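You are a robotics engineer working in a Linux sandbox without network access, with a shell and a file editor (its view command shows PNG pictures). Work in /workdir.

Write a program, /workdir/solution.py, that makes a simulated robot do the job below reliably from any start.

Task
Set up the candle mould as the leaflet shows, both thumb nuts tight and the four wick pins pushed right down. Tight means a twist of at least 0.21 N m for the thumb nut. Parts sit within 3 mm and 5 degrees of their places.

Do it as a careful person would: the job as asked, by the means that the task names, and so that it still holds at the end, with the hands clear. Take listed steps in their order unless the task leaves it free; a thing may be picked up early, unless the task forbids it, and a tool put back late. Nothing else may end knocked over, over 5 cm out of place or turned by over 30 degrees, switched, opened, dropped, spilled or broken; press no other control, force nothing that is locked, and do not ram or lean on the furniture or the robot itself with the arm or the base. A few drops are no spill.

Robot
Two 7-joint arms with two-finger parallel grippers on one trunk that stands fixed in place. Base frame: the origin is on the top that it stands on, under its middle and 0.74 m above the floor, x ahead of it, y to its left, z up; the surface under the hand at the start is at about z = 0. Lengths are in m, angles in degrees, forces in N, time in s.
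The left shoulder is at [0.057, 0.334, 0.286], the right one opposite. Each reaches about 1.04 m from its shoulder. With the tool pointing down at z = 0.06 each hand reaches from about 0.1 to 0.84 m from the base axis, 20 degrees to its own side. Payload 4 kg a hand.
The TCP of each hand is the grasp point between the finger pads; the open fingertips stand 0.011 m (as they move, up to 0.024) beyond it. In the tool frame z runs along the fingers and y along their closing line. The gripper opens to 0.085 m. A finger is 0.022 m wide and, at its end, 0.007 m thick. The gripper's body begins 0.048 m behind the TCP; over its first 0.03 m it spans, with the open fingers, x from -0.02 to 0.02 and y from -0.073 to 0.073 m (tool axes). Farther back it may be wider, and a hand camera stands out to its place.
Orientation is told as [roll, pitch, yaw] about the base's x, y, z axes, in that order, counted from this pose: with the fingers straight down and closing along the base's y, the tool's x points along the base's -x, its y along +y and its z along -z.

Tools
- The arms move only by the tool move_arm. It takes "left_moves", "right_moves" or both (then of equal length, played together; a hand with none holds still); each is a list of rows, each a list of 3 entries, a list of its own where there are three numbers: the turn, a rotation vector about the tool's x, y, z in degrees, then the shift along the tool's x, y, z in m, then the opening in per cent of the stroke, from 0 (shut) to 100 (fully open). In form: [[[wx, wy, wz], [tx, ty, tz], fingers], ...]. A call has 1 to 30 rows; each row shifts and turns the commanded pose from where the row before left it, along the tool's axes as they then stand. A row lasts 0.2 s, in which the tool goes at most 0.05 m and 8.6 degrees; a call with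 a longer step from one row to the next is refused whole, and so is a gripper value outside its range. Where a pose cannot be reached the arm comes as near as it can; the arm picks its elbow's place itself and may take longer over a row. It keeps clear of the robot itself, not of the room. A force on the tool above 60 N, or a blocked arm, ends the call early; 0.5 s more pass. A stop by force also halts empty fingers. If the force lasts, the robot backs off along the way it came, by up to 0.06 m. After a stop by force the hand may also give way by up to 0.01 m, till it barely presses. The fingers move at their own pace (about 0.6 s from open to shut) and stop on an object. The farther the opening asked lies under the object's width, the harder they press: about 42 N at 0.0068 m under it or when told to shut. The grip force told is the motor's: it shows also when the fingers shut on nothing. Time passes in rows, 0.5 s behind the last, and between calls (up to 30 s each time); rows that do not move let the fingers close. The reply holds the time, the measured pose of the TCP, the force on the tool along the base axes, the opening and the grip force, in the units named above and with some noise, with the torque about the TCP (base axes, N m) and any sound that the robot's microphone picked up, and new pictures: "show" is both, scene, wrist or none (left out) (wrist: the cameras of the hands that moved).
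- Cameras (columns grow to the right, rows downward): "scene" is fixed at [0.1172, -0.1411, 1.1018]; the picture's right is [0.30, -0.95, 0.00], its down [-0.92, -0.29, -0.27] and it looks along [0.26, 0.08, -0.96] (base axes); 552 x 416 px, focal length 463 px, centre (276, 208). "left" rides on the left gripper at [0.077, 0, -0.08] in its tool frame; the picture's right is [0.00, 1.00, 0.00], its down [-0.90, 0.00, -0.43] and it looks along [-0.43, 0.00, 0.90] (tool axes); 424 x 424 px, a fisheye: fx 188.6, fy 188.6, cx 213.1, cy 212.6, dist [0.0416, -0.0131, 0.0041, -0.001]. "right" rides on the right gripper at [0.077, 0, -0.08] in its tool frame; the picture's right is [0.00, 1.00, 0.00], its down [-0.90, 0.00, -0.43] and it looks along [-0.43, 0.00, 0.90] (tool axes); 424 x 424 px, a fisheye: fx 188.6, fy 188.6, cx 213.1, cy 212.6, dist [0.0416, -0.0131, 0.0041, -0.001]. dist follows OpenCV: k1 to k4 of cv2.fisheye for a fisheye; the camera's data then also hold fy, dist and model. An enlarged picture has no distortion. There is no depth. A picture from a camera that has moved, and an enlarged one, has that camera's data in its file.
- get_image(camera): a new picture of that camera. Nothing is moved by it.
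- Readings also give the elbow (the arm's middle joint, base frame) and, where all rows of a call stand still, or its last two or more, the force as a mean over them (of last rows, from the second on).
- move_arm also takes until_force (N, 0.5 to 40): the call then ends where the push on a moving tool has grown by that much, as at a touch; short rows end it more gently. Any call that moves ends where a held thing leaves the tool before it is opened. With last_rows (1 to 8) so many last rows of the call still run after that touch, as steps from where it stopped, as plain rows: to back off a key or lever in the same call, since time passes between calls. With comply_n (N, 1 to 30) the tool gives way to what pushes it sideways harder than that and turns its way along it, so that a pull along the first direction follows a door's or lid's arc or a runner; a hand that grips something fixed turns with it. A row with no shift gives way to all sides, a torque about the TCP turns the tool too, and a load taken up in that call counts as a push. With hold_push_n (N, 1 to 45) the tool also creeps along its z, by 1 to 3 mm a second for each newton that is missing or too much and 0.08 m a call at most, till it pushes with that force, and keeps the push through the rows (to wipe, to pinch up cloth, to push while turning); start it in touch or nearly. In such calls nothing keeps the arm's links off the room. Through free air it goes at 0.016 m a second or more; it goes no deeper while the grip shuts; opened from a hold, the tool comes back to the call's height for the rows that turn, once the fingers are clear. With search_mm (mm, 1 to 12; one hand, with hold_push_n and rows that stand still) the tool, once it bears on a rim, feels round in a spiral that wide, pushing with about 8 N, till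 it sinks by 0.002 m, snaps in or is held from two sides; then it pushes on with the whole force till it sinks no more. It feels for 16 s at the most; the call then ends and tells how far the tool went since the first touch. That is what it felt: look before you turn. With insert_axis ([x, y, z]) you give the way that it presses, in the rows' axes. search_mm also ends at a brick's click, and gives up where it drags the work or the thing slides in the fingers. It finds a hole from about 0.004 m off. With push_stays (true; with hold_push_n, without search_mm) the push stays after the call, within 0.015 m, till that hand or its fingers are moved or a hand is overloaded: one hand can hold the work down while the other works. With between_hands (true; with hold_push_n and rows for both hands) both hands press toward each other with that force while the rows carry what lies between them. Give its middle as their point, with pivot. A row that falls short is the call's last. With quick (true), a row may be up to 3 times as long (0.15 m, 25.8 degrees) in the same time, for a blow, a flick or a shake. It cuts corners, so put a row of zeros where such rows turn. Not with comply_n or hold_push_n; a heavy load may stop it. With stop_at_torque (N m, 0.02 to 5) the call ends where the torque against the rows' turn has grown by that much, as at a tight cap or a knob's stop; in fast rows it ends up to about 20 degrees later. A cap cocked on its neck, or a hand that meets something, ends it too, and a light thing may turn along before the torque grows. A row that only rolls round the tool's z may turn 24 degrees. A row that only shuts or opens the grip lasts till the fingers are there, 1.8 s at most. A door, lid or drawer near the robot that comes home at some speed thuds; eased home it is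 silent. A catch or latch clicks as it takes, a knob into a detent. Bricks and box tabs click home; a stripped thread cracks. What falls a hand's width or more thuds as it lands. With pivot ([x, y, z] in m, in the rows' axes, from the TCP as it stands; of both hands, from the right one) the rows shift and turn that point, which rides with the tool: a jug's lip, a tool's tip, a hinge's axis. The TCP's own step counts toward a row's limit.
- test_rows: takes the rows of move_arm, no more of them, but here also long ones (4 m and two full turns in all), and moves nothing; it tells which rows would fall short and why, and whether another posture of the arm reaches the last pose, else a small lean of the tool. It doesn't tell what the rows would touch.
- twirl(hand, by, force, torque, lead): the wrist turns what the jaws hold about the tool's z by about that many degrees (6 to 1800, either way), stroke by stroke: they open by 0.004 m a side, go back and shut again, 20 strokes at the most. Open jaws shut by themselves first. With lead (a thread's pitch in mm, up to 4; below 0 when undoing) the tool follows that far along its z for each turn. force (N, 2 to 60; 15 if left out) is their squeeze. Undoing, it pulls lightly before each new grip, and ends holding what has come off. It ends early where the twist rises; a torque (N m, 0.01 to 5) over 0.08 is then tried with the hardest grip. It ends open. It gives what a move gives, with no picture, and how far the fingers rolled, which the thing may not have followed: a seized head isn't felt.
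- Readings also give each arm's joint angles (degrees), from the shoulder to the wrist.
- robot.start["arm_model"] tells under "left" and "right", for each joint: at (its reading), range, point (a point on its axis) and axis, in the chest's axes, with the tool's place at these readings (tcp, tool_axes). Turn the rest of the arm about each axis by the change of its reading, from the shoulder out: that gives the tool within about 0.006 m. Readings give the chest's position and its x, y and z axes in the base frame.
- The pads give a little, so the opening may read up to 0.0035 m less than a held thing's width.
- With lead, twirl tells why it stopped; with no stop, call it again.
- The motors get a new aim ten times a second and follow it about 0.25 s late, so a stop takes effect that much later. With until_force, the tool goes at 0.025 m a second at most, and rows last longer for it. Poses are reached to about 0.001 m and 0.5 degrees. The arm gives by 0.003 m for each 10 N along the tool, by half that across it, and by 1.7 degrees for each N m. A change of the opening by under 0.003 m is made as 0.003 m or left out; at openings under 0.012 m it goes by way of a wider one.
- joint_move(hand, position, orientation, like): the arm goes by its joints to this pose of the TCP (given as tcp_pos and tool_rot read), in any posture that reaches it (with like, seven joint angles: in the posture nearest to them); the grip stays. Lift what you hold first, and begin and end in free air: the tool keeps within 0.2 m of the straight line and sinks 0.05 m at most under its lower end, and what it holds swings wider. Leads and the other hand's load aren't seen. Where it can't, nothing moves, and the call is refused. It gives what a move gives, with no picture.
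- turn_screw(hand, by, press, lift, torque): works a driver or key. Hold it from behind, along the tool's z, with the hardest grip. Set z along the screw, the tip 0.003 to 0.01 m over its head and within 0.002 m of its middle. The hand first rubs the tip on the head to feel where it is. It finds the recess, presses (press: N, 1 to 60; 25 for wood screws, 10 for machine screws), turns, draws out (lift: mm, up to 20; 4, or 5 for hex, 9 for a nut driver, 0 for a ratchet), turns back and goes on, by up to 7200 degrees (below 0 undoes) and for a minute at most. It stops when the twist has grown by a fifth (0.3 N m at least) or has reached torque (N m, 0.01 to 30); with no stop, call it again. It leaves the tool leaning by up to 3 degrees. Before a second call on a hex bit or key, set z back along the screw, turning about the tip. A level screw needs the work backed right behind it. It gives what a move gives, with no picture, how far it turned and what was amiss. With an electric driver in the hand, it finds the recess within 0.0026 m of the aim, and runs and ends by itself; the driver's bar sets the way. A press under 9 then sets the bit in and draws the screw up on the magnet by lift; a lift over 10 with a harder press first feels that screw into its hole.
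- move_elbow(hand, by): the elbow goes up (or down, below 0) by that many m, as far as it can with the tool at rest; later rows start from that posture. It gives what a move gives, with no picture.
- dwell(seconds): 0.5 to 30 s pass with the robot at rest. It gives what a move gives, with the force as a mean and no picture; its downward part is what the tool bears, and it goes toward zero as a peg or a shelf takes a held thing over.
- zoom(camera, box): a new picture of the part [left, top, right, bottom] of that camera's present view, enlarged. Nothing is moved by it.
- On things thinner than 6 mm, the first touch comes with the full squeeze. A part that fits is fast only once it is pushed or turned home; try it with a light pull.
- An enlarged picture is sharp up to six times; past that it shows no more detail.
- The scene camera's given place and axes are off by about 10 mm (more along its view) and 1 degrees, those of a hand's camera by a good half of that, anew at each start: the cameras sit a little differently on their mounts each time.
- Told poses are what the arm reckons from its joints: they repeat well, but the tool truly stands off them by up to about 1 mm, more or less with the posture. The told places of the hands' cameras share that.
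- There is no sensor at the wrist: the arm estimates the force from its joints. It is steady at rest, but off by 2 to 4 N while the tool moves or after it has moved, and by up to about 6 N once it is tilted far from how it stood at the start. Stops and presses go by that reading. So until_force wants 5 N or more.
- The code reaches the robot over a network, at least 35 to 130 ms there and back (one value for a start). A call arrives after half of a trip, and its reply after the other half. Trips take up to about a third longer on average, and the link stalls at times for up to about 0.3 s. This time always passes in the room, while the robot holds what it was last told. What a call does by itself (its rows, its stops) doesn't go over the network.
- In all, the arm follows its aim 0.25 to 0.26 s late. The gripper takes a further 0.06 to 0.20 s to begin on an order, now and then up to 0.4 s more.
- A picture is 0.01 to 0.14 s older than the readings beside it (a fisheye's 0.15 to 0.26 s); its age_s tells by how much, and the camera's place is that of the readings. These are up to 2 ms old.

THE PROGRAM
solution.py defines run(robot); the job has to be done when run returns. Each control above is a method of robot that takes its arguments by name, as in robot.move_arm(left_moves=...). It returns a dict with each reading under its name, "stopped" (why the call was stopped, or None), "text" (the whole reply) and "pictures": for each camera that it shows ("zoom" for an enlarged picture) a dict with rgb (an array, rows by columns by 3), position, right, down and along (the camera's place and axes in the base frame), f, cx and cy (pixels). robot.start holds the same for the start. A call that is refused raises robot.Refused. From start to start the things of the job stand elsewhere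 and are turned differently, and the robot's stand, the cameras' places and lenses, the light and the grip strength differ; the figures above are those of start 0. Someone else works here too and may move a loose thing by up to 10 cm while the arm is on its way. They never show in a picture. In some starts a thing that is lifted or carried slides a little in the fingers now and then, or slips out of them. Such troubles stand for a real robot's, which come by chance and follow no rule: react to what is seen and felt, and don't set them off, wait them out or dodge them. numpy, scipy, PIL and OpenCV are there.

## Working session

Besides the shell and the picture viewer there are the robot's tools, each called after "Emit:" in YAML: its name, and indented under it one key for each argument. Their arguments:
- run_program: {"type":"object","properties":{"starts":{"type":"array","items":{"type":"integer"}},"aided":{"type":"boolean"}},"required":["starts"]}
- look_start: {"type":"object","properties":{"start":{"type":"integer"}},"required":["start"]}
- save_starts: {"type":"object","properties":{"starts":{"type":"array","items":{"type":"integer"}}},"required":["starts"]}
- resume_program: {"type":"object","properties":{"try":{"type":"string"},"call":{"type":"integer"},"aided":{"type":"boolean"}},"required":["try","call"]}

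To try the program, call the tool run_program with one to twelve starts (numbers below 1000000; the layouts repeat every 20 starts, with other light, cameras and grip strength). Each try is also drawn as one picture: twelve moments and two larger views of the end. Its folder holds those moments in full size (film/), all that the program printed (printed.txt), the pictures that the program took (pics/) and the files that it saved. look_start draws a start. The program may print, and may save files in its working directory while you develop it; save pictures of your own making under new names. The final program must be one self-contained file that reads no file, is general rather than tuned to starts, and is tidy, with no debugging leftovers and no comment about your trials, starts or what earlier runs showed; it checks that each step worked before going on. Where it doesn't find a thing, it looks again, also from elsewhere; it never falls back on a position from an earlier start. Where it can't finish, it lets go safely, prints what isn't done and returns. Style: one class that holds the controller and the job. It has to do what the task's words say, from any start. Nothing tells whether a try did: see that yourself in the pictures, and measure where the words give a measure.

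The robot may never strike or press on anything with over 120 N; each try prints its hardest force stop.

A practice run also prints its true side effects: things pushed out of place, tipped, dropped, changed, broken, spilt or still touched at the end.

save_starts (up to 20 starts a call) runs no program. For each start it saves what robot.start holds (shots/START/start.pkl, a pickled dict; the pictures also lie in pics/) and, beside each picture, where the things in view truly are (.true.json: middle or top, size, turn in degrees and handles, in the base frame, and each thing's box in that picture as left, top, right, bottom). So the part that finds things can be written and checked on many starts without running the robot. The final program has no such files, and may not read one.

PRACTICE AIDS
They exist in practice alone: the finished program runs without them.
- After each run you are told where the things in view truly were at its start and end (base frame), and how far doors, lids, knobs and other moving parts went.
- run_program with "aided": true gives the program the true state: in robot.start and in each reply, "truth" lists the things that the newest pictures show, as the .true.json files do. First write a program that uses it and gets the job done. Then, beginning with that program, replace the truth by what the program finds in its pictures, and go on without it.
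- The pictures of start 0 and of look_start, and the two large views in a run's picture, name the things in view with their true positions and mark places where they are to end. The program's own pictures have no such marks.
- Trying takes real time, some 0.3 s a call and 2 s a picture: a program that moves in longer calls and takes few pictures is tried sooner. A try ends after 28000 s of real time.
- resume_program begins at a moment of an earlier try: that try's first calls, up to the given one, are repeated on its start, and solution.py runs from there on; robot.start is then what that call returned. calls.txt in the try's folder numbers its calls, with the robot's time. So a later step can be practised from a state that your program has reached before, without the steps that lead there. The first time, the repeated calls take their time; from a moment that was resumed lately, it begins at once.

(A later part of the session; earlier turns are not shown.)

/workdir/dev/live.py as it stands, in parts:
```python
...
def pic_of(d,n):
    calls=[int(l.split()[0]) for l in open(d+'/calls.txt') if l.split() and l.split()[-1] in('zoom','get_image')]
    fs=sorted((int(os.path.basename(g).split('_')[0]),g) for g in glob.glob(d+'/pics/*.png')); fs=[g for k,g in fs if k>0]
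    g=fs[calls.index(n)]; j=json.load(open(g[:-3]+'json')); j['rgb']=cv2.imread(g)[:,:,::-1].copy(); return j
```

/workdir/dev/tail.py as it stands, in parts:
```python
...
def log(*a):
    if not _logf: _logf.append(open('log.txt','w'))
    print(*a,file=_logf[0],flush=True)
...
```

Emit:
run_program:
  starts: [290,292,293,294,295,296,299,300]
  aided: true

```text
start 290: the program ran to its end; ended at 891 s after 665 calls; force stops 0; side effects: mould guide was dropped, not set down; picture: runs/031_start290/film.png
truly, at the start (base frame, m): mould base middle [0.356, 0.035, 0.083], turned -87.0 degrees; silicone plug middle [0.431, 0.349, 0.013], turned 18.0 degrees; mould tube middle [0.322, 0.267, 0.045], turned 55.0 degrees; wick pin middle [0.441, -0.192, 0.084], turned -90.0 degrees; silicone plug middle [0.184, 0.062, 0.013], turned -87.0 degrees; mould tube middle [0.33, 0.372, 0.045], turned 98.0 degrees; wick pin middle [0.441, -0.231, 0.084], turned -90.0 degrees; silicone plug middle [0.485, 0.42, 0.013], turned 75.0 degrees; mould tube middle [0.565, 0.315, 0.045], turned 92.0 degrees; wick pin middle [0.441, -0.27, 0.084], turned -90.0 degrees; silicone plug middle [0.4, 0.275, 0.013], turned 149.0 degrees; mould tube middle [0.171, 0.329, 0.045], turned -99.0 degrees; wick pin middle [0.442, -0.309, 0.084], turned -90.0 degrees; pouring plate middle [0.255, 0.05, 0.019], turned -90.0 degrees; pin guide bar middle [0.475, 0.05, 0.017], turned -90.0 degrees; spacer middle [0.164, -0.088, 0.01], turned 19.0 degrees
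truly, at the end (base frame, m): mould base middle [0.356, 0.035, 0.083], turned -87.0 degrees; silicone plug middle [0.431, 0.349, 0.013], turned 18.0 degrees; mould tube middle [0.322, 0.267, 0.045], turned 55.0 degrees; wick pin middle [0.441, -0.192, 0.084], turned -90.0 degrees; silicone plug middle [0.184, 0.062, 0.013], turned -87.0 degrees; mould tube middle [0.437, 0.509, 0.045], turned 128.0 degrees; wick pin middle [0.441, -0.231, 0.084], turned -90.0 degrees; silicone plug middle [0.485, 0.42, 0.013], turned 75.0 degrees; mould tube middle [0.565, 0.315, 0.045], turned 92.0 degrees; wick pin middle [0.441, -0.27, 0.084], turned -90.0 degrees; silicone plug middle [0.4, 0.275, 0.013], turned 149.0 degrees; mould tube middle [0.237, -0.171, 0.045], turned -69.0 degrees; wick pin middle [0.442, -0.309, 0.084], turned -90.0 degrees; pouring plate middle [0.255, 0.05, 0.019], turned -90.0 degrees; pin guide bar middle [0.223, -0.236, 0.005], turned -59.0 degrees; spacer middle [0.164, -0.088, 0.01], turned 19.0 degrees
inverted; est lean [1]
[180] -> [180, 180] 79 calls
inverted; est lean [2]
[180] -> [180] 60 calls
[] -> [180, 180] 60 calls
inverted; est lean [96]
[180] -> [180] 60 calls
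inverted; est lean [1]
[180] -> [180, 180] 60 calls
[] -> [180] 77 calls
[0] -> [0] 58 calls
built 0 MB 420

start 292: the program ran to its end; ended at 919 s after 715 calls; force stops 0; side effects: mould guide was dropped, not set down; picture: runs/031_start292/film.png
truly, at the start (base frame, m): mould base middle [0.365, -0.069, 0.083], turned -85.0 degrees; silicone plug middle [0.381, 0.256, 0.013], turned -53.0 degrees; mould tube middle [0.411, 0.343, 0.045], turned -66.0 degrees; wick pin middle [0.441, -0.292, 0.084], turned -90.0 degrees; silicone plug middle [0.203, 0.211, 0.013], turned -87.0 degrees; mould tube middle [0.235, 0.147, 0.045], turned 128.0 degrees; wick pin middle [0.441, -0.331, 0.084], turned -90.0 degrees; silicone plug middle [0.562, 0.124, 0.013], turned -64.0 degrees; mould tube middle [0.311, 0.166, 0.045], turned -175.0 degrees; wick pin middle [0.441, -0.37, 0.084], turned -90.0 degrees; silicone plug middle [0.543, 0.277, 0.013], turned 134.0 degrees; mould tube middle [0.057, 0.187, 0.045], turned 106.0 degrees; wick pin middle [0.441, -0.409, 0.084], turned -90.0 degrees; pouring plate middle [0.144, -0.042, 0.007], turned 92.0 degrees; pin guide bar middle [0.475, -0.05, 0.017], turned -90.0 degrees; spacer middle [0.315, -0.381, 0.01], turned 32.0 degrees
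truly, at the end (base frame, m): 
[] -> [179] 54 calls
[] -> [180] 105 calls
inverted; est lean [1]
[180] -> [180] 61 calls
[0] -> [0, 0] 79 calls
[] -> [180] 60 calls
[0] -> [0] 98 calls
[] -> [179] 62 calls
built 0 MB 416

start 293: the program ran to its end; ended at 921 s after 648 calls; force stops 1, the hardest at 97 N; side effects: none; picture: runs/031_start293/film.png
truly, at the start (base frame, m): mould base middle [0.392, 0.076, 0.083], turned -92.0 degrees; silicone plug middle [0.17, 0.105, 0.013], turned 102.0 degrees; mould tube middle [0.378, 0.389, 0.045], turned 7.0 degrees; wick pin middle [0.441, -0.192, 0.084], turned -90.0 degrees; silicone plug middle [0.182, 0.35, 0.013], turned -161.0 degrees; mould tube middle [0.532, 0.417, 0.045], turned 14.0 degrees; wick pin middle [0.441, -0.231, 0.084], turned -90.0 degrees; silicone plug middle [0.305, 0.463, 0.013], turned 166.0 degrees; mould tube middle [0.268, 0.334, 0.045], turned 105.0 degrees; wick pin middle [0.441, -0.27, 0.084], turned -90.0 degrees; silicone plug middle [0.345, 0.316, 0.013], turned -99.0 degrees; mould tube middle [0.45, 0.455, 0.045], turned 122.0 degrees; wick pin middle [0.441, -0.309, 0.084], turned -90.0 degrees; pouring plate middle [0.255, 0.05, 0.019], turned -90.0 degrees; pin guide bar middle [0.469, 0.053, 0.017], turned -91.0 degrees; spacer middle [0.342, -0.336, 0.01], turned -42.0 degrees
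truly, at the end (base frame, m): mould base middle [0.392, 0.076, 0.083], turned -92.0 degrees; silicone plug middle [0.17, 0.105, 0.013], turned 102.0 degrees; mould tube middle [0.378, 0.389, 0.045], turned 7.0 degrees; wick pin middle [0.442, -0.191, 0.083], turned 180.0 degrees; silicone plug middle [0.182, 0.35, 0.013], turned -161.0 degrees; mould tube middle [0.532, 0.417, 0.045], turned 14.0 degrees; wick pin middle [0.441, -0.231, 0.084], turned -90.0 degrees; silicone plug middle [0.305, 0.463, 0.013], turned 166.0 degrees; mould tube middle [0.268, 0.334, 0.045], turned 105.0 degrees; wick pin middle [0.441, -0.27, 0.084], turned -90.0 degrees; silicone plug middle [0.345, 0.316, 0.013], turned -99.0 degrees; mould tube middle [0.45, 0.455, 0.045], turned 122.0 degrees; wick pin middle [0.441, -0.309, 0.084], turned -90.0 degrees; pouring plate middle [0.255, 0.05, 0.019], turned -90.0 degrees; pin guide bar middle [0.21, -0.149, 0.005], turned -60.0 degrees; spacer middle [0.406, -0.306, 0.01], turned 120.0 degrees
inverted; est lean [1]
[180] -> [180] 61 calls
[0] -> [0] 68 calls
[0] -> [0] 66 calls
[] -> [180] 61 calls
[0] -> [0] 68 calls
inverted; est lean [1]
[180] -> [180] 61 calls
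[0] -> [0] 68 calls
built 0 MB 427

start 294: the program ran to its end; ended at 759 s after 581 calls; force stops 0; side effects: none; picture: runs/031_start294/film.png
truly, at the start (base frame, m): mould base middle [0.388, -0.049, 0.083], turned 86.0 degrees; silicone plug middle [0.186, 0.076, 0.013], turned 60.0 degrees; mould tube middle [0.453, 0.255, 0.045], turned -154.0 degrees; wick pin middle [0.441, -0.292, 0.084], turned -90.0 degrees; silicone plug middle [0.151, 0.248, 0.013], turned -56.0 degrees; mould tube middle [0.314, 0.253, 0.045], turned -87.0 degrees; wick pin middle [0.441, -0.331, 0.084], turned -90.0 degrees; silicone plug middle [0.112, 0.014, 0.013], turned -48.0 degrees; mould tube middle [0.455, 0.172, 0.045], turned -64.0 degrees; wick pin middle [0.441, -0.37, 0.084], turned -90.0 degrees; silicone plug middle [0.517, 0.338, 0.013], turned -85.0 degrees; mould tube middle [0.236, 0.356, 0.045], turned 95.0 degrees; wick pin middle [0.441, -0.409, 0.084], turned -90.0 degrees; pouring plate middle [0.255, -0.05, 0.019], turned -90.0 degrees; pin guide bar middle [0.475, -0.05, 0.017], turned -90.0 degrees; spacer middle [0.447, -0.495, 0.01], turned -56.0 degrees
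truly, at the end (base frame, m): mould base middle [0.388, -0.049, 0.083], turned 86.0 degrees; silicone plug middle [0.186, 0.076, 0.013], turned 60.0 degrees; mould tube middle [0.453, 0.255, 0.045], turned -154.0 degrees; wick pin middle [0.441, -0.292, 0.084], turned -90.0 degrees; silicone plug middle [0.151, 0.248, 0.013], turned -56.0 degrees; mould tube middle [0.314, 0.253, 0.045], turned -87.0 degrees; wick pin middle [0.441, -0.331, 0.084], turned -90.0 degrees; silicone plug middle [0.112, 0.014, 0.013], turned -48.0 degrees; mould tube middle [0.455, 0.172, 0.045], turned -64.0 degrees; wick pin middle [0.441, -0.37, 0.084], turned -90.0 degrees; silicone plug middle [0.517, 0.338, 0.013], turned -85.0 degrees; mould tube middle [0.236, 0.357, 0.045], turned 96.0 degrees; wick pin middle [0.441, -0.409, 0.084], turned -90.0 degrees; pouring plate middle [0.255, -0.05, 0.019], turned -90.0 degrees; pin guide bar middle [0.181, -0.389, 0.005], turned 92.0 degrees; spacer middle [0.447, -0.495, 0.01], turned -56.0 degrees
inverted; est lean [2]
[180] -> [180, 180] 114 calls
[0] -> [0] 67 calls
[] -> [180] 67 calls
FAILED {((221.0, -427.0, 5.0), 92.0, 0)} the left arm refuses the way
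built 0 MB 410

start 295: the program ran to its end; ended at 980 s after 649 calls; force stops 0; side effects: none; picture: runs/031_start295/film.png
truly, at the start (base frame, m): mould base middle [0.353, 0.11, 0.083], turned 93.0 degrees; silicone plug middle [0.145, 0.08, 0.013], turned 87.0 degrees; mould tube middle [0.494, 0.46, 0.045], turned -80.0 degrees; wick pin middle [0.441, -0.092, 0.084], turned -90.0 degrees; silicone plug middle [0.086, 0.249, 0.013], turned -81.0 degrees; mould tube middle [0.328, 0.308, 0.045], turned 179.0 degrees; wick pin middle [0.441, -0.131, 0.084], turned -90.0 degrees; silicone plug middle [0.35, 0.388, 0.013], turned -161.0 degrees; mould tube middle [0.346, 0.56, 0.045], turned -157.0 degrees; wick pin middle [0.441, -0.17, 0.084], turned -90.0 degrees; silicone plug middle [0.449, 0.347, 0.013], turned 34.0 degrees; mould tube middle [0.292, 0.463, 0.045], turned 144.0 degrees; wick pin middle [0.441, -0.209, 0.084], turned -90.0 degrees; pouring plate middle [0.255, 0.15, 0.019], turned -90.0 degrees; pin guide bar middle [0.475, 0.15, 0.017], turned -90.0 degrees; spacer middle [0.64, -0.066, 0.01], turned -68.0 degrees
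truly, at the end (base frame, m): mould base middle [0.353, 0.11, 0.083], turned 93.0 degrees; silicone plug middle [0.145, 0.08, 0.013], turned 87.0 degrees; mould tube middle [0.494, 0.46, 0.045], turned -80.0 degrees; wick pin middle [0.441, -0.092, 0.084], turned -90.0 degrees; silicone plug middle [0.086, 0.249, 0.013], turned -81.0 degrees; mould tube middle [0.328, 0.308, 0.045], turned 179.0 degrees; wick pin middle [0.441, -0.131, 0.084], turned -90.0 degrees; silicone plug middle [0.35, 0.388, 0.013], turned -161.0 degrees; wick pin middle [0.441, -0.17, 0.084], turned -90.0 degrees; silicone plug middle [0.449, 0.347, 0.013], turned 34.0 degrees; mould tube middle [0.292, 0.463, 0.045], turned 144.0 degrees; wick pin middle [0.441, -0.209, 0.084], turned -90.0 degrees; pouring plate middle [0.255, 0.15, 0.019], turned -90.0 degrees; pin guide bar middle [0.104, 0.442, 0.01], turned 100.0 degrees; spacer middle [0.64, -0.066, 0.01], turned -68.0 degrees; spacer middle [0.556, -0.092, 0.01], turned 34.0 degrees
inverted; est lean [1]
[180] -> [180] 67 calls
[90] -> [0] 136 calls
[] -> [180] 64 calls
[0] -> [0] 64 calls
inverted; est lean [1]
[180] -> [180] 67 calls
[0] -> [0] 67 calls
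^^^^^^^
  File "solution.py", line 1224, in move
    return self.send(arm, rows + [STILL] * rest, **options)
           ~~~~~~~~~^^^^^^^^^^^^^^^^^^^^^^^^^^^^^^^^^^^^^^^
  File "solution.py", line 1211, in send
    self.check_grip(arm)
    ~~~~~~~~~~~~~~~^^^^^
  File "solution.py", line 1203, in check_grip
    raise Trouble(f'the {thing.kind} has slipped out')
RuntimeError: the bar has slipped out

built 0 MB 440

start 296: the program ran to its end; ended at 751 s after 541 calls; force stops 0; side effects: mould guide was dropped, not set down; picture: runs/031_start296/film.png
truly, at the start (base frame, m): mould base middle [0.349, 0.069, 0.083], turned -87.0 degrees; silicone plug middle [0.271, 0.364, 0.013], turned 123.0 degrees; mould tube middle [0.368, 0.311, 0.045], turned -41.0 degrees; wick pin middle [0.441, -0.192, 0.084], turned -90.0 degrees; silicone plug middle [0.634, 0.285, 0.013], turned -22.0 degrees; mould tube middle [0.068, 0.222, 0.045], turned 117.0 degrees; wick pin middle [0.441, -0.231, 0.084], turned -90.0 degrees; silicone plug middle [0.162, 0.035, 0.013], turned -146.0 degrees; mould tube middle [0.231, 0.271, 0.045], turned 102.0 degrees; wick pin middle [0.441, -0.27, 0.084], turned -90.0 degrees; silicone plug middle [0.177, 0.193, 0.013], turned -39.0 degrees; mould tube middle [0.492, 0.293, 0.045], turned 177.0 degrees; wick pin middle [0.442, -0.309, 0.084], turned -90.0 degrees; pouring plate middle [0.255, 0.05, 0.019], turned -90.0 degrees; pin guide bar middle [0.463, 0.054, 0.017], turned -84.0 degrees; spacer middle [0.431, -0.423, 0.01], turned -117.0 degrees
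truly, at the end (base frame, m): mould base middle [0.349, 0.069, 0.083], turned -87.0 degrees; silicone plug middle [0.464, 0.474, 0.013], turned 153.0 degrees; mould tube middle [0.367, 0.282, 0.045], turned -57.0 degrees; wick pin middle [0.441, -0.192, 0.084], turned -90.0 degrees; silicone plug middle [0.634, 0.285, 0.013], turned -22.0 degrees; mould tube middle [0.068, 0.222, 0.045], turned 117.0 degrees; wick pin middle [0.441, -0.231, 0.084], turned -90.0 degrees; silicone plug middle [0.162, 0.035, 0.013], turned -146.0 degrees; mould tube middle [0.231, 0.271, 0.045], turned 102.0 degrees; wick pin middle [0.441, -0.27, 0.084], turned -90.0 degrees; silicone plug middle [0.177, 0.193, 0.013], turned -39.0 degrees; mould tube middle [0.492, 0.289, 0.045], turned 177.0 degrees; wick pin middle [0.442, -0.309, 0.084], turned -90.0 degrees; pouring plate middle [0.255, 0.05, 0.019], turned -90.0 degrees; pin guide bar middle [0.344, 0.324, 0.006], turned 178.0 degrees; spacer middle [0.431, -0.423, 0.01], turned -117.0 degrees
[] -> [180] 61 calls
[0] -> [0] 119 calls
[] -> [180] 79 calls
[] -> [180] 62 calls
inverted; est lean [0]
[180] -> [180] 61 calls
^^^^^^^
  File "solution.py", line 1224, in move
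    return self.send(arm, rows + [STILL] * rest, **options)
           ~~~~~~~~~^^^^^^^^^^^^^^^^^^^^^^^^^^^^^^^^^^^^^^^
  File "solution.py", line 1211, in send
    self.check_grip(arm)
    ~~~~~~~~~~~~~~~^^^^^
  File "solution.py", line 1203, in check_grip
    raise Trouble(f'the {thing.kind} has slipped out')
RuntimeError: the bar has slipped out

built 0 MB 427

start 299: the program ran to its end; ended at 147 s after 87 calls; force stops 0; side effects: none; picture: runs/031_start299/film.png
truly, at the start (base frame, m): mould base middle [0.346, -0.078, 0.083], turned 141.0 degrees; silicone plug middle [0.197, -0.237, 0.013], turned 18.0 degrees; mould tube middle [0.106, -0.01, 0.045], turned 162.0 degrees; wick pin middle [0.589, -0.248, 0.084], turned -45.0 degrees; silicone plug middle [0.342, 0.249, 0.013], turned -27.0 degrees; mould tube middle [0.179, 0.08, 0.045], turned 34.0 degrees; wick pin middle [0.617, -0.276, 0.084], turned -45.0 degrees; silicone plug middle [0.161, -0.069, 0.013], turned 70.0 degrees; mould tube middle [0.21, 0.145, 0.045], turned 139.0 degrees; wick pin middle [0.644, -0.303, 0.084], turned -45.0 degrees; silicone plug middle [0.126, -0.139, 0.013], turned -43.0 degrees; mould tube middle [0.01, 0.101, 0.045], turned 39.0 degrees; wick pin middle [0.672, -0.331, 0.084], turned -45.0 degrees; pouring plate middle [0.3, -0.427, 0.007], turned -62.0 degrees; pin guide bar middle [0.442, -0.053, 0.017], turned -45.0 degrees; spacer middle [0.497, -0.261, 0.01], turned -179.0 degrees
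truly, at the end (base frame, m): mould base middle [0.346, -0.078, 0.083], turned 141.0 degrees; silicone plug middle [0.197, -0.237, 0.013], turned 18.0 degrees; mould tube middle [0.106, -0.01, 0.045], turned 162.0 degrees; wick pin middle [0.589, -0.248, 0.084], turned -45.0 degrees; silicone plug middle [0.342, 0.249, 0.013], turned -27.0 degrees; mould tube middle [0.179, 0.08, 0.045], turned 34.0 degrees; wick pin middle [0.617, -0.276, 0.084], turned -45.0 degrees; silicone plug middle [0.161, -0.069, 0.013], turned 70.0 degrees; mould tube middle [0.21, 0.145, 0.045], turned 139.0 degrees; wick pin middle [0.644, -0.303, 0.084], turned -45.0 degrees; silicone plug middle [0.126, -0.139, 0.013], turned -43.0 degrees; mould tube middle [0.01, 0.101, 0.045], turned 39.0 degrees; wick pin middle [0.672, -0.331, 0.084], turned -45.0 degrees; pouring plate middle [0.3, -0.427, 0.007], turned -62.0 degrees; pin guide bar middle [0.228, 0.213, 0.005], turned -47.0 degrees; spacer middle [0.497, -0.261, 0.01], turned -179.0 degrees
^^^^^^
  File "solution.py", line 1274, in travel
    self.swing(arm, goal)
    ~~~~~~~~~~^^^^^^^^^^^
  File "solution.py", line 1257, in swing
    *stops, end = self.route(arm, goal, detour)
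                  ~~~~~~~~~~^^^^^^^^^^^^^^^^^^^
  File "solution.py", line 1191, in route
    raise Trouble(f'there is no free way for the {arm.name} arm')
RuntimeError: there is no free way for the left arm

built 0 MB 424

start 300: the program ran to its end; ended at 1532 s after 806 calls; force stops 0; side effects: none; picture: runs/031_start300/film.png
truly, at the start (base frame, m): mould base middle [0.385, -0.04, 0.083], turned -89.0 degrees; silicone plug middle [0.203, 0.024, 0.013], turned 124.0 degrees; mould tube middle [0.264, 0.1, 0.045], turned 3.0 degrees; wick pin middle [0.441, -0.292, 0.084], turned -90.0 degrees; silicone plug middle [0.2, 0.194, 0.013], turned 34.0 degrees; mould tube middle [0.398, 0.214, 0.045], turned 1.0 degrees; wick pin middle [0.441, -0.331, 0.084], turned -90.0 degrees; silicone plug middle [0.232, 0.36, 0.013], turned 62.0 degrees; mould tube middle [0.573, 0.207, 0.045], turned 45.0 degrees; wick pin middle [0.442, -0.37, 0.084], turned -90.0 degrees; silicone plug middle [0.385, 0.374, 0.013], turned -57.0 degrees; mould tube middle [0.302, 0.265, 0.045], turned -175.0 degrees; wick pin middle [0.442, -0.409, 0.084], turned -90.0 degrees; pouring plate middle [0.19, -0.206, 0.007], turned -89.0 degrees; pin guide bar middle [0.475, -0.05, 0.017], turned -90.0 degrees; spacer middle [0.338, -0.231, 0.01], turned 49.0 degrees
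truly, at the end (base frame, m): 
FAILED set() the bar cannot be gripped for its seat
built 0 MB 500
```

```bash
cd /workdir; for d in runs/031_*; do echo $d; grep -a "DROPPED\|TRUTH est\|EST\|^!! [a-eg-z]\|^!! fetch\|FAILED" $d/log.txt | grep -av "^!! take\|^!! travel" | cut -c1-130 | head -34; done | head -190
```

```text
runs/031_start290
DROPPED -50 [276.4 429.1 142.1]
EST [276.3 402.5   5.3] yaw 1 lean 1 z [-0.  0.  1.]
TRUTH est {((276.0, 402.0, 5.0), -179.0, 180)}
DROPPED 70 [276.4 389.1  80.5]
EST [282.2 389.2   5.3] yaw 59 lean 2 z [-0.  0.  1.]
TRUTH est {((282.0, 389.0, 5.0), -121.0, 180)}
DROPPED -50 [276.4 429.1 151.9]
EST [277.1 439.4   5.4] yaw 0 lean 1 z [-0.  0.  1.]
TRUTH est set()
DROPPED 60 [276.4 389.1 137.8]
EST [268.9 382.1  10.5] yaw 58 lean 96 z [-0.8  0.5 -0.1]
TRUTH est {((271.0, 388.0, 5.0), 58.0, 180)}
DROPPED -60 [276.4 429.1 130.8]
EST [278.6 431.3   5.2] yaw 1 lean 1 z [-0.  0.  1.]
TRUTH est {((279.0, 432.0, 5.0), 1.0, 180)}
DROPPED -50 [236.5 309.1 148.4]
!! go_over: RuntimeError no hand can get over a place
EST [229.2 316.2   5.2] yaw 63 lean 1 z [-0.  0.  1.]
TRUTH est set()
DROPPED 50 [ 197.2 -250.9  130.4]
!! go_over: RuntimeError no hand can get over a place
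EST [ 223.5 -237.     5.2] yaw 120 lean 1 z [-0. -0.  1.]
TRUTH est {((223.0, -236.0, 5.0), -59.0, 0)}
runs/031_start292
DROPPED 50 [236.3 370.  113.6]
!! go_over: RuntimeError no hand can get over a place
EST [260.3 381.7   5.4] yaw 119 lean 1 z [-0. -0.  1.]
TRUTH est set()
DROPPED -60 [436.5 409.1 146.6]
!! go_over: RuntimeError no hand can get over a place
EST [438.7 405.6   5.7] yaw 3 lean 1 z [-0.  0.  1.]
TRUTH est set()
!! fetch: RuntimeError the bar has slipped out
!! go_over: RuntimeError no hand can get over a place
EST [438.4 404.6   5.9] yaw 3 lean 1 z [-0.  0.  1.]
TRUTH est set()
DROPPED -70 [556.3 368.6 104.1]
EST [571.9 372.6   6.5] yaw 121 lean 1 z [-0.  0.  1.]
TRUTH est {((571.0, 373.0, 5.0), -59.0, 180)}
DROPPED -50 [356.3 369.4 126.9]
EST [382.3 354.3   5.6] yaw 59 lean 1 z [-0.  0.  1.]
TRUTH est {((381.0, 355.0, 5.0), 59.0, 0)}
DROPPED 50 [356.3 369.4  75.3]
EST [381.9 354.    5.3] yaw 60 lean 1 z [-0.  0.  1.]
TRUTH est set()
DROPPED -50 [356.1 329.4 120.4]
EST [356.4 297.6   5.9] yaw 1 lean 1 z [-0.  0.  1.]
TRUTH est {((355.0, 297.0, 5.0), 1.0, 0)}
!! fetch: RuntimeError the plug is not where it was
DROPPED 60 [196.1 330.1 146.6]
!! go_over: RuntimeError no hand can get over a place
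EST [219.7 314.6   5.3] yaw 57 lean 2 z [-0.  0.  1.]
TRUTH est set()
runs/031_start293
DROPPED -60 [ 226.6 -246.4  105.7]
!! go_over: RuntimeError no hand can get over a place
EST [ 249.5 -234.5    5.5] yaw 120 lean 1 z [-0. -0.  1.]
TRUTH est {((249.0, -235.0, 5.0), 120.0, 180)}
DROPPED 50 [ 187.1 -166.2   73.1]
EST [ 205.  -152.6    5. ] yaw 120 lean 0 z [0. 0. 1.]
TRUTH est {((204.0, -153.0, 5.0), 120.0, 0)}
DROPPED -60 [ 226.6 -246.4  135. ]
EST [ 280.3 -220.5    5.3] yaw 118 lean 1 z [-0. -0.  1.]
TRUTH est {((280.0, -221.0, 5.0), -62.0, 0)}
DROPPED -50 [ 226.6 -246.4  140.6]
!! go_over: RuntimeError no hand can get over a place
EST [ 246.  -234.9    5.1] yaw 121 lean 1 z [-0. -0.  1.]
TRUTH est set()
DROPPED 50 [ 187.1 -166.2  147.3]
EST [ 211.9 -149.5    5.2] yaw 119 lean 0 z [-0. -0.  1.]
TRUTH est {((211.0, -150.0, 5.0), 119.0, 0)}
DROPPED 70 [ 226.6 -246.4   91.3]
!! go_over: RuntimeError no hand can get over a place
EST [ 248.  -230.1    5.2] yaw 122 lean 1 z [-0. -0.  1.]
TRUTH est {((247.0, -230.0, 5.0), 122.0, 180)}
DROPPED -50 [ 187.1 -166.2  108.2]
EST [ 212.4 -151.1    5.3] yaw 120 lean 0 z [-0. -0.  1.]
TRUTH est {((212.0, -152.0, 5.0), -60.0, 0)}
runs/031_start294
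DROPPED -50 [ 153.6 -271.   103.1]
!! go_over: RuntimeError no hand can get over a place
EST [ 180.7 -270.3    6.4] yaw 90 lean 2 z [-0.  0.  1.]
TRUTH est {((180.0, -269.0, 5.0), 90.0, 180)}
!! fetch: RuntimeError the bar is not where it was
!! go_over: RuntimeError no hand can get over a place
EST [ 180.4 -270.3    6.3] yaw 90 lean 1 z [-0.  0.  1.]
TRUTH est {((180.0, -269.0, 5.0), 90.0, 180)}
DROPPED 60 [ 153.8 -191.   116.6]
EST [ 182.2 -190.8    5.5] yaw 88 lean 1 z [-0. -0.  1.]
TRUTH est {((182.0, -191.0, 5.0), -92.0, 0)}
DROPPED 60 [195.3 288.8 133.1]
EST [228.4 309.3   5.3] yaw 122 lean 0 z [-0. -0.  1.]
TRUTH est set()
DROPPED 60 [ 193.1 -431.1  126.1]
EST [ 221.  -427.6    5.3] yaw 92 lean 1 z [-0.  0.  1.]
TRUTH est {((221.0, -427.0, 5.0), 92.0, 0)}
!! fetch: RuntimeError the bar is not where it was
EST [ 182.1 -388.7    5.1] yaw 92 lean 1 z [-0. -0.  1.]
TRUTH est {((181.0, -389.0, 5.0), 92.0, 0)}
!! fetch: RuntimeError the left arm refuses the way
!! fetch: RuntimeError the left arm refuses the way
!! fetch: RuntimeError the left arm refuses the way
!! fetch: RuntimeError the left arm refuses the way
!! fetch: RuntimeError the left arm refuses the way
!! fetch: RuntimeError the left arm refuses the way
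!! persist: RuntimeError the left arm refuses the way
FAILED the left arm refuses the way
runs/031_start295
DROPPED 50 [ 162.9 -197.9  109. ]
EST [ 188.9 -197.8    5.3] yaw 91 lean 1 z [-0. -0.  1.]
TRUTH est {((189.0, -198.0, 5.0), -89.0, 180)}
DROPPED 60 [ 162.9 -197.9  126.1]
EST [ 180.  -196.7   10.2] yaw 93 lean 90 z [-1.  -0.1  0. ]
TRUTH est {((180.0, -197.0, 10.0), -87.0, 90)}
!! set_down: RuntimeError the bar has been tipped
EST [265.5 563.8   5.3] yaw 47 lean 1 z [-0.  0.  1.]
TRUTH est {((265.0, 564.0, 5.0), 47.0, 0)}
DROPPED 50 [148.4 441.9 120.6]
EST [183.1 442.1   5.4] yaw 90 lean 1 z [-0.  0.  1.]
TRUTH est set()
DROPPED -50 [ 162.9 -197.9  148.5]
EST [ 191.  -199.     5.3] yaw 91 lean 1 z [-0. -0.  1.]
TRUTH est {((191.0, -199.0, 5.0), -90.0, 0)}
DROPPED -60 [ 162.9 -197.9  109.9]
EST [ 193.5 -198.4    5.4] yaw 90 lean 1 z [-0. -0.  1.]
TRUTH est {((193.0, -199.0, 5.0), 90.0, 180)}
DROPPED -60 [ 162.9 -197.9  100.5]
EST [ 187.5 -197.     5.4] yaw 91 lean 1 z [-0. -0.  1.]
TRUTH est {((187.0, -197.0, 5.0), -90.0, 0)}
runs/031_start296
DROPPED -50 [ 225.5 -247.3  158.1]
!! go_over: RuntimeError no hand can get over a place
EST [ 261.5 -226.2    6.2] yaw 119 lean 1 z [-0. -0.  1.]
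TRUTH est set()
DROPPED -50 [343.5 433.  124.6]
EST [343.6 459.9   5.4] yaw -1 lean 2 z [0. 0. 1.]
TRUTH est {((344.0, 460.0, 5.0), -1.0, 0)}
!! fetch: RuntimeError the bar is not where it was
EST [409.4 494.9   5.5] yaw -1 lean 2 z [0. 0. 1.]
TRUTH est {((410.0, 495.0, 5.0), -1.0, 0)}
DROPPED -50 [263.5 432.8  80.3]
EST [263.2 407.2   5.3] yaw 0 lean 1 z [0. 0. 1.]
TRUTH est set()
DROPPED -50 [ 185.2 -167.4  131. ]
!! go_over: RuntimeError no hand can get over a place
EST [ 185.4 -166.8    5.3] yaw 122 lean 0 z [-0. -0.  1.]
TRUTH est set()
DROPPED 70 [ 225.5 -247.3  157.9]
!! go_over: RuntimeError no hand can get over a place
EST [ 224.5 -247.2    5.2] yaw 122 lean 0 z [-0. -0.  1.]
TRUTH est {((225.0, -247.0, 5.0), 122.0, 180)}
runs/031_start299
DROPPED -50 [258.  243.1 157.2]
!! go_over: RuntimeError there is no free way for the left arm
    log('DROPPED',roll,pose[:3,3]*1000); s.rise(arm); s.go_over(spots[k]); T0=truth(s,'dropped'); near=shift(*tool[:2,3],.012)
runs/031_start300
DROPPED -50 [554.8 369.7 107.2]
EST [520.  390.4  14.1] yaw 64 lean 150 z [-0.4  0.2 -0.9]
TRUTH est set()
!! fetch: RuntimeError the tube has slipped out
!! set_down: RuntimeError the tube has slipped out
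!! go_over: RuntimeError no hand can get over a place
!! set_down: RuntimeError the tube has slipped out
!! set_down: RuntimeError the tube meets something on the table
!! persist: RuntimeError the bar cannot be gripped for its seat
FAILED the bar cannot be gripped for its seat
```

```bash
cd /workdir && grep -a -B14 "^EST" runs/031_start293/log.txt | grep -a "#\|EST" | cut -c1-90 | head -24; cat > /tmp/t4.py <<'EOF'
exec(open('/workdir/dev/live.py').read())
import re
d='runs/031_start293'
L=open(d+'/log.txt',errors='ignore').read().split('\n')
calls=[(int(l.split()[0]),l.split()[-1]) for l in open(d+'/calls.txt') if l.split() and l.split()[0].isdigit()]
ims=[]
k=0
for i,l in enumerate(L):
    if l.startswith('EST') and k<2:
        k+=1
        n=max(int(m[1]) for x in L[i-12:i] for m in [re.match(r'\s+#(\d+)',x)] if m)
        zs=[c for c,t in calls if t=='zoom' and n-16<c<n+4]
        print(zs)
        ims.append(np.hstack([cv2.resize(pic_of(d,z)['rgb'][:,:,::-1],(330,330)) for z in zs[-6:] if z in (zs[-1],zs[-2],zs[-4],zs[-5])]))
cv2.imwrite('v/a.png',np.vstack(ims))
EOF
python /tmp/t4.py
```

```text
      #91 t157 move_ l  [ 226.3 -246.2  224.6] [  0.1  -0.1 120.1] F[0.8 0.2 0.1] T[ -1   
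      #95 t162 joint l  [501.1 388.1 361.8] [  0.    0.  149.8] F[ 0.1 -2.2  1.5] T[ 50 -1
      #96 t166 joint l  [ 66.6 588.2 420. ] [  0.1  -0.1 179.6] F[-0.8  1.9 -0.8] T[ 5 -5 
      #98 t172 joint r  [ 166.3 -305.5  420.4] [  0.    0.  -45.4] F[-0.2  0.1 -1.2] T[ -4
      #100 t174 move_ r  [ 166.4 -305.6  420.4] [  0.    0.  -45.4] F[-0.1  0.2 -1.1] T[ -
      #108 t178 joint r  [247.5 -97.2 419.8] [  0.1   0.1 -45.4] F[-1.1 -0.1 -0.2] T[-15 -
      #110 t180 move_ r  [247.5 -97.1 419.8] [  0.    0.  -45.4] F[-1.1 -0.2 -0.3] T[-14 -
      #118 t188 joint r  [ 246.1 -232.7  225.1] [  -0.1    0.  -150.1] F[ 0.2  0.5 -1.9] T
      #120 t190 move_ r  [ 246.  -232.7  225.1] [  -0.1    0.  -150. ] F[ 0.1  0.4 -1.7] T
      #124 t192 joint r  [ 394.1 -148.2  224.9] [  -0.1   -0.1 -150. ] F[-1.7 -1.6 -0.2] T
      #126 t194 move_ r  [ 393.9 -148.5  225.1] [  -0.1    0.  -150. ] F[-1.5 -1.7  0. ] T
EST [ 249.5 -234.5    5.5] yaw 120 lean 1 z [-0. -0.  1.]
      #170 t264 joint l  [455.1 375.6 344.7] [  0.    0.  134.7] F[ 0.  -3.3 -0.1] T[ 57 -
      #171 t268 joint l  [ 66.  587.8 419.8] [  0.    0.2 179.5] F[ 0.7  0.3 -0.2] T[20 14
      #173 t273 joint r  [ 327.2 -421.7  420.4] [   0.    -0.3 -112.8] F[-0.6 -0.7 -1.2] T
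      #174 t277 joint r  [247.4 -96.7 419.9] [ -0.1  -0.1 -45.5] F[-0.3 -1.  -0.9] T[  3 -
      #176 t278 move_ r  [247.6 -97.  420.1] [ -0.1  -0.1 -45.6] F[-0.3 -1.  -0.9] T[  4 -
      #184 t282 joint r  [ 165.7 -306.5  420.5] [ -0.1   0.  -45.2] F[ 0.  -0.2 -0.9] T[ 1
      #186 t284 move_ r  [ 166.1 -306.3  420.5] [ -0.1  -0.1 -45.2] F[-0.1 -0.4 -0.8] T[ 1
      #194 t293 joint r  [ 204.4 -153.6  225.1] [   0.1   -0.1 -119.9] F[-1.  -0.9 -0.6] T
      #196 t295 move_ r  [ 204.4 -153.6  225.2] [   0.1   -0.1 -119.9] F[-1.1 -0.8 -0.6] T
      #200 t297 joint r  [352.2 -69.7 224.8] [   0.1    0.  -150. ] F[-0.7 -0.2 -1.2] T[-1
      #202 t299 move_ r  [351.2 -69.8 225.1] [   0.1   -0.1 -150. ] F[-0.4  0.  -1.2] T[-1
      #206 t302 joint r  [  56.3 -238.   225.4] [  0.2 -19.8 -90.1] F[ 0.1  0.  -1.2] T[  
[111, 112, 113, 114, 115, 116, 121, 122, 123, 127, 128, 129]
[197, 198, 199, 203, 204, 205, 209, 210, 211]
```

View /workdir/v/a.png

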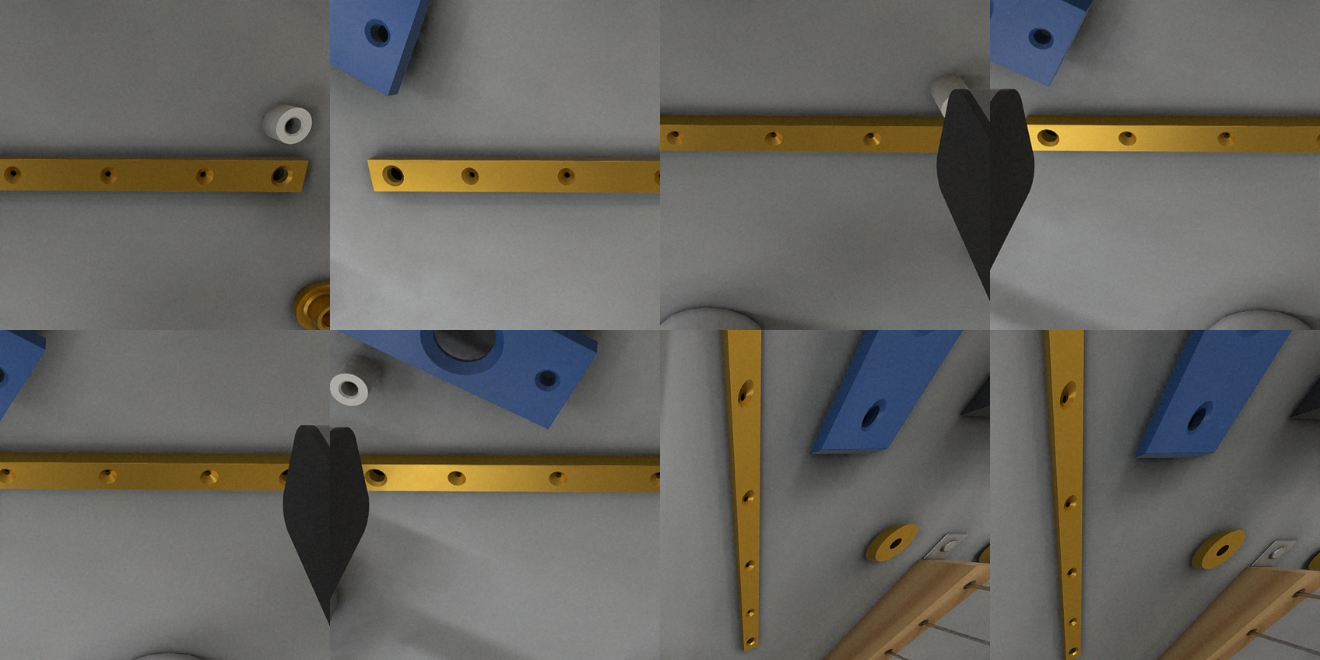

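```bash
cd /workdir && grep -a -n "above 60\|overload\|force on the tool" runs/031_start293/log.txt | grep -av TOUCH | cut -c1-300; n=$(grep -a -n "above 60\|overload\|force on the tool" runs/031_start293/log.txt | grep -av TOUCH | head -1 | cut -d: -f1); sed -n "$((n-12)),$((n+8))p" runs/031_start293/log.txt | cut -c1-200; echo; grep -a -B14 -A3 -m1 "refuses the way" runs/031_start294/log.txt | cut -c1-200
```

```text
278:      #482 t690 move_ l  [ 266.  -217.3  114.1] [ 69.7   0.8 120.9] F[-5.7  1.2  0.2] T[ 28 -33  47] w59.8 g0 stopped in row 3 (left hand): the force on the tool passed its limit at 97 N (the readings are from after the stop)
    fit locate bar #467 [ 0.7 -0.4 -2. ][ 0.  -0.3  0. ] m0.89 n388
    fit locate bar #467 [ 1.4 -0.4 -3.6][-0.  -0.5  0. ] m0.67 n353
    fit locate bar #467 [ 1.4 -0.3 -2.3][ 0.  -0.8  0.1] m0.92 n284
      #470 t671 move_ l until=9 [ 212.5 -150.1   25.1] [ -0.3  -0.2 119.3] F[ 0.2 -1.1  3.9] T[ 28  -2 -13] w31.6 g0 
      #471 t672 move_ l  [ 212.6 -150.1   25.2] [ -0.4  -0.2 119.3] F[ 0.6 -1.   4.1] T[ 35  -3 -14] w20.1 g22 
      #472 t673 move_ l  [ 211.8 -150.6   45.8] [ -0.3  -0.2 119.3] F[-1.2  1.  -5.5] T[  1 -29 -19] w20.1 g22 
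      #473 t675 move_ l  [ 212.6 -149.4  225.2] [ -0.3  -0.3 119.2] F[-0.7  0.5 -3.5] T[10 -6  1] w20.1 g22 
    fit look_in_hand bar #474 [2.2 0.  0.5][-0.  -1.2  0.1] m0.80 n129
TRUTH held {((212.0, -149.0, 205.0), 119.0, 0)}
      #478 t679 joint l  [ 246.  -232.5  259.5] [ 69.7   0.1 120.9] F[-2.   0.6 -5.2] T[23 -5 14] w20.1 g22 
      #480 t688 move_ l until=9 [ 246.4 -232.7   99.8] [ 69.9   0.5 120.8] F[-2.   1.3 -4.2] T[ 40 -38  39] w20.1 g22 
      #481 t689 move_ l  [ 246.4 -232.9  100.7] [ 69.9   0.6 120.8] F[-1.  -0.5  0. ] T[ 45 -15   0] w59.5 g0 
      #482 t690 move_ l  [ 266.  -217.3  114.1] [ 69.7   0.8 120.9] F[-5.7  1.2  0.2] T[ 28 -33  47] w59.8 g0 stopped in row 3 (left hand): the force on the tool passed its limit at 97 N (the readings
DROPPED 70 [ 226.6 -246.4   91.3]
      #484 t693 move_ l  [ 264.7 -219.   133.3] [ 70.4   0.5 120.9] F[-7.7 -0.8 -2.1] T[31 22 15] w59.5 g0 
      #485 t694 move_ l  [ 268.3 -218.   225.3] [ 69.2   1.3 121.2] F[-2.1  0.8 -1.2] T[24 12 15] w59.5 g0 
      #486 t697 joint l  [ 210.3 -205.5  181.6] [ 33.8 -11.6 113. ] F[0.5 0.4 2.9] T[ 12 -16   8] w59.5 g0 
      #487 t699 joint l  [ 226.3 -246.4  225.1] [  0.1  -0.1 120. ] F[-1.1 -0.4  0.7] T[ 23 -13 -11] w59.5 g0 
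      #489 t701 move_ l  [ 226.2 -246.3  224.8] [  0.1  -0.1 120. ] F[-0.8 -0.5  0.2] T[ 28  -8 -10] w85.3 g0 
TRUTH dropped {((247.0, -230.0, 5.0), 122.0, 180)}
  SEEK bar [ 246.  -232.4   12. ]

      #498 t674 joint r  [  64.2 -587.5  419.9] [  0.   0. 180.] F[ 0.3 -0.8 -1.6] T[-1  1  8] w85.1 g0 
      #500 t679 joint l  [583.3 365.5 380.3] [ -4.    3.1 135.9] F[-1.7  0.4 -1.1] T[ -9 -11  -2] w31.9 g0 
      #501 t682 joint l  [559.9 -64.9 314.5] [ -3.5   6.7 113.9] F[ 0.   0.3 -0.7] T[16  4 -3] w31.9 g0 
      REFUSED joint_move it found no way there; nothing moved
      #502 t684 joint l  [ 410.  -258.4  272.3] [ -2.4   8.5 103.3] F[-1.4 -1.2 -1.1] T[ 31 -26  13] w31.9 g0 
      REFUSED joint_move it found no way there; nothing moved
      #503 t690 joint l  [139.8 199.5 430.1] [ -0.2  -0.1 105.2] F[-0.4 -1.  -1.3] T[ 35 -14   3] w31.9 g0 
      REFUSED joint_move it found no way there; nothing moved
      #504 t693 joint l  [ 223.7 -112.4  419.4] [-1.   5.  98.7] F[-1.4  0.1 -0.4] T[ 18 -12  10] w31.9 g0 
      REFUSED joint_move it found no way there; nothing moved
      #505 t694 joint l  [ 220.4 -263.7  341.3] [-0.6  7.5 95.9] F[-1.5 -0.6 -0.3] T[ 21 -12   5] w31.9 g0 
      REFUSED joint_move it found no way there; nothing moved
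      #506 t696 joint l  [ 206.1 -329.2  287. ] [-0.6  8.6 94.2] F[-1.1 -0.4 -1.1] T[20 -7 -2] w31.9 g0 
      REFUSED joint_move it found no way there; nothing moved
!! travel: RuntimeError the left arm refuses the way
!! fetch: RuntimeError the left arm refuses the way
!! take: RuntimeError the left arm refuses the way
  choose 1s left cost 17.4 pick 15.0 put 0.0 w20 tilt 10 bar at [ 182.2 -388.7    0.1] lean 1
```

```bash
cd /workdir && grep -a "choose\|^!!\|EST\|identify\|SEEK\|DROPPED\|plan_drag" runs/031_start300/log.txt | cut -c1-170 | head -50
```

```text
  choose 0s left cost 0.6 pick 0.0 put 0.0 w20 tilt 0 bar at [476.5 -51.7  10.8] lean 0
DROPPED -50 [554.8 369.7 107.2]
  SEEK bar [537.9 379.4  12. ]
EST [520.  390.4  14.1] yaw 64 lean 150 z [-0.4  0.2 -0.9]
  choose 7s left cost 11.4 pick 1.0 put 0.0 w40 tilt 15 plug at [387.4 376.6   0. ] lean 0 SPOT [ 356.9 -350.9] lean 0
  choose 4s left cost 6.5 pick 0.0 put 0.0 w40 tilt 0 tube at [575.7 206.3   0. ] lean 0 SPOT [314.6 409. ] lean 0
  choose 4s left cost 5.7 pick 0.0 put 0.0 w40 tilt 0 tube at [315.  408.2   0. ] lean 0 SPOT [515.3 169.6] lean 0
  choose 4s left cost 5.9 pick 0.0 put 0.0 w40 tilt 0 tube at [398.8 215.1   0. ] lean 0 SPOT [314.6 409. ] lean 0
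  choose 4s left cost 5.7 pick 0.0 put 0.0 w40 tilt 0 tube at [315.2 409.1   0. ] lean 0 SPOT [395.2 209.2] lean 0
  choose 3s left cost 5.9 pick 0.0 put 0.0 w40 tilt 0 tube at [395.7 208.8   0. ] lean 0 SPOT [314.6 409. ] lean 0
!! take: RuntimeError the bar cannot be gripped for its seat
  choose 4s left cost 5.7 pick 0.0 put 0.0 w40 tilt 0 tube at [314.8 408.    0. ] lean 0 SPOT [395.2 209.2] lean 0
  choose 3s left cost 5.9 pick 0.0 put 0.0 w40 tilt 0 tube at [395.6 208.8   0. ] lean 0 SPOT [314.6 409. ] lean 0
  choose 4s left cost 5.7 pick 0.0 put 0.0 w40 tilt 0 tube at [315.  408.9   0. ] lean 0 SPOT [395.2 209.2] lean 0
  choose 3s left cost 5.9 pick 0.0 put 0.0 w40 tilt 0 tube at [395.8 210.    0. ] lean 0 SPOT [314.6 409. ] lean 0
!! fetch: RuntimeError the tube has slipped out
!! take: RuntimeError the tube has slipped out
  SEEK tube [395.2 209.2  12. ]
    identify tube #321 at [395.2 209.2  12. ] floor 0 cpu 2 None
    identify tube #345 at [390.6 159.8   0. ] floor 0 cpu 2 [377.3 153.8  28.7] lean 104 askew True m0.74 n213
  choose 4s left cost 8.0 pick 0.0 put 0.0 w40 tilt 0 tube at [515.9 168.8   0. ] lean 0 SPOT [314.6 409. ] lean 0
  choose 4s left cost 5.7 pick 0.0 put 0.0 w40 tilt 0 tube at [314.9 409.8   0. ] lean 0 SPOT [515.3 169.6] lean 0
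  choose 3s left cost 5.9 pick 0.0 put 0.0 w40 tilt 0 tube at [515.2 169.2   0. ] lean 0 SPOT [314.6 409. ] lean 0
  choose 4s left cost 5.7 pick 0.0 put 0.0 w40 tilt 0 tube at [314.7 408.9   0. ] lean 0 SPOT [515.3 169.6] lean 0
  choose 4s left cost 5.9 pick 0.0 put 0.0 w40 tilt 0 tube at [515.6 169.8   0. ] lean 0 SPOT [314.6 409. ] lean 0
  choose 4s left cost 5.7 pick 0.0 put 0.0 w40 tilt 0 tube at [315.3 409.    0. ] lean 0 SPOT [515.3 169.6] lean 0
!! take: RuntimeError the bar cannot be gripped for its seat
  choose 3s left cost 5.9 pick 0.0 put 0.0 w40 tilt 0 tube at [515.9 169.9   0. ] lean 0 SPOT [314.6 409. ] lean 0
!! travel: RuntimeError the tube has slipped out
!! set_down: RuntimeError the tube has slipped out
!! take: RuntimeError the tube has slipped out
  SEEK tube [424.  339.6  12. ]
    identify tube #491 at [424.  339.6  12. ] floor 0 cpu 2 None
    identify tube #515 at [538.2 283.7   0. ] floor 0 cpu 2 None
    identify tube #519 at [439.1  10.    0. ] floor 0 cpu 3 None
    identify tube #523 at [482.9 -54.4   0. ] floor 0 cpu 2 None
    identify tube #537 at [516.9 284.6   0. ] floor 0 cpu 2 None
!! go_over: RuntimeError no hand can get over a place
    identify tube #561 at [560. -12.  90.] floor 18 cpu 1 None
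    identify tube #568 at [ 462.5 -290.8    0. ] floor 0 cpu 2 [ 433.5 -318.8   20. ] lean 90 askew False m0.65 n90
  choose 4s left cost 19.1 pick 2.0 put 0.0 w40 tilt -45 tube at [360.5 113.7  42.4] lean 105 SPOT [515.3 169.6] lean 0
  choose 3s left cost 5.8 pick 0.0 put 0.0 w40 tilt 0 tube at [516.3 169.9   0. ] lean 0 SPOT [395.2 209.2] lean 0
!! set_down: RuntimeError the tube has slipped out
!! take: RuntimeError the tube has slipped out
  SEEK tube [395.7 209.   12. ]
    identify tube #619 at [395.7 209.   12. ] floor 0 cpu 1 [393.1 201.7  45.3] lean 0 askew False m0.78 n176
  choose 4s left cost 8.6 pick 3.0 put 0.0 w40 tilt 0 tube at [393.2 201.6   0.3] lean 0 SPOT [515.3 169.6] lean 0
  choose 3s left cost 10.1 pick 0.0 put 3.0 w40 tilt 0 tube at [515.5 169.6   0. ] lean 0 SPOT [395.2 209.2] lean 0
  choose 4s left cost 8.5 pick 3.0 put 0.0 w40 tilt 0 tube at [395.4 209.3   0. ] lean 0 SPOT [515.3 169.6] lean 0
!! set_down: RuntimeError the tube meets something on the table
```

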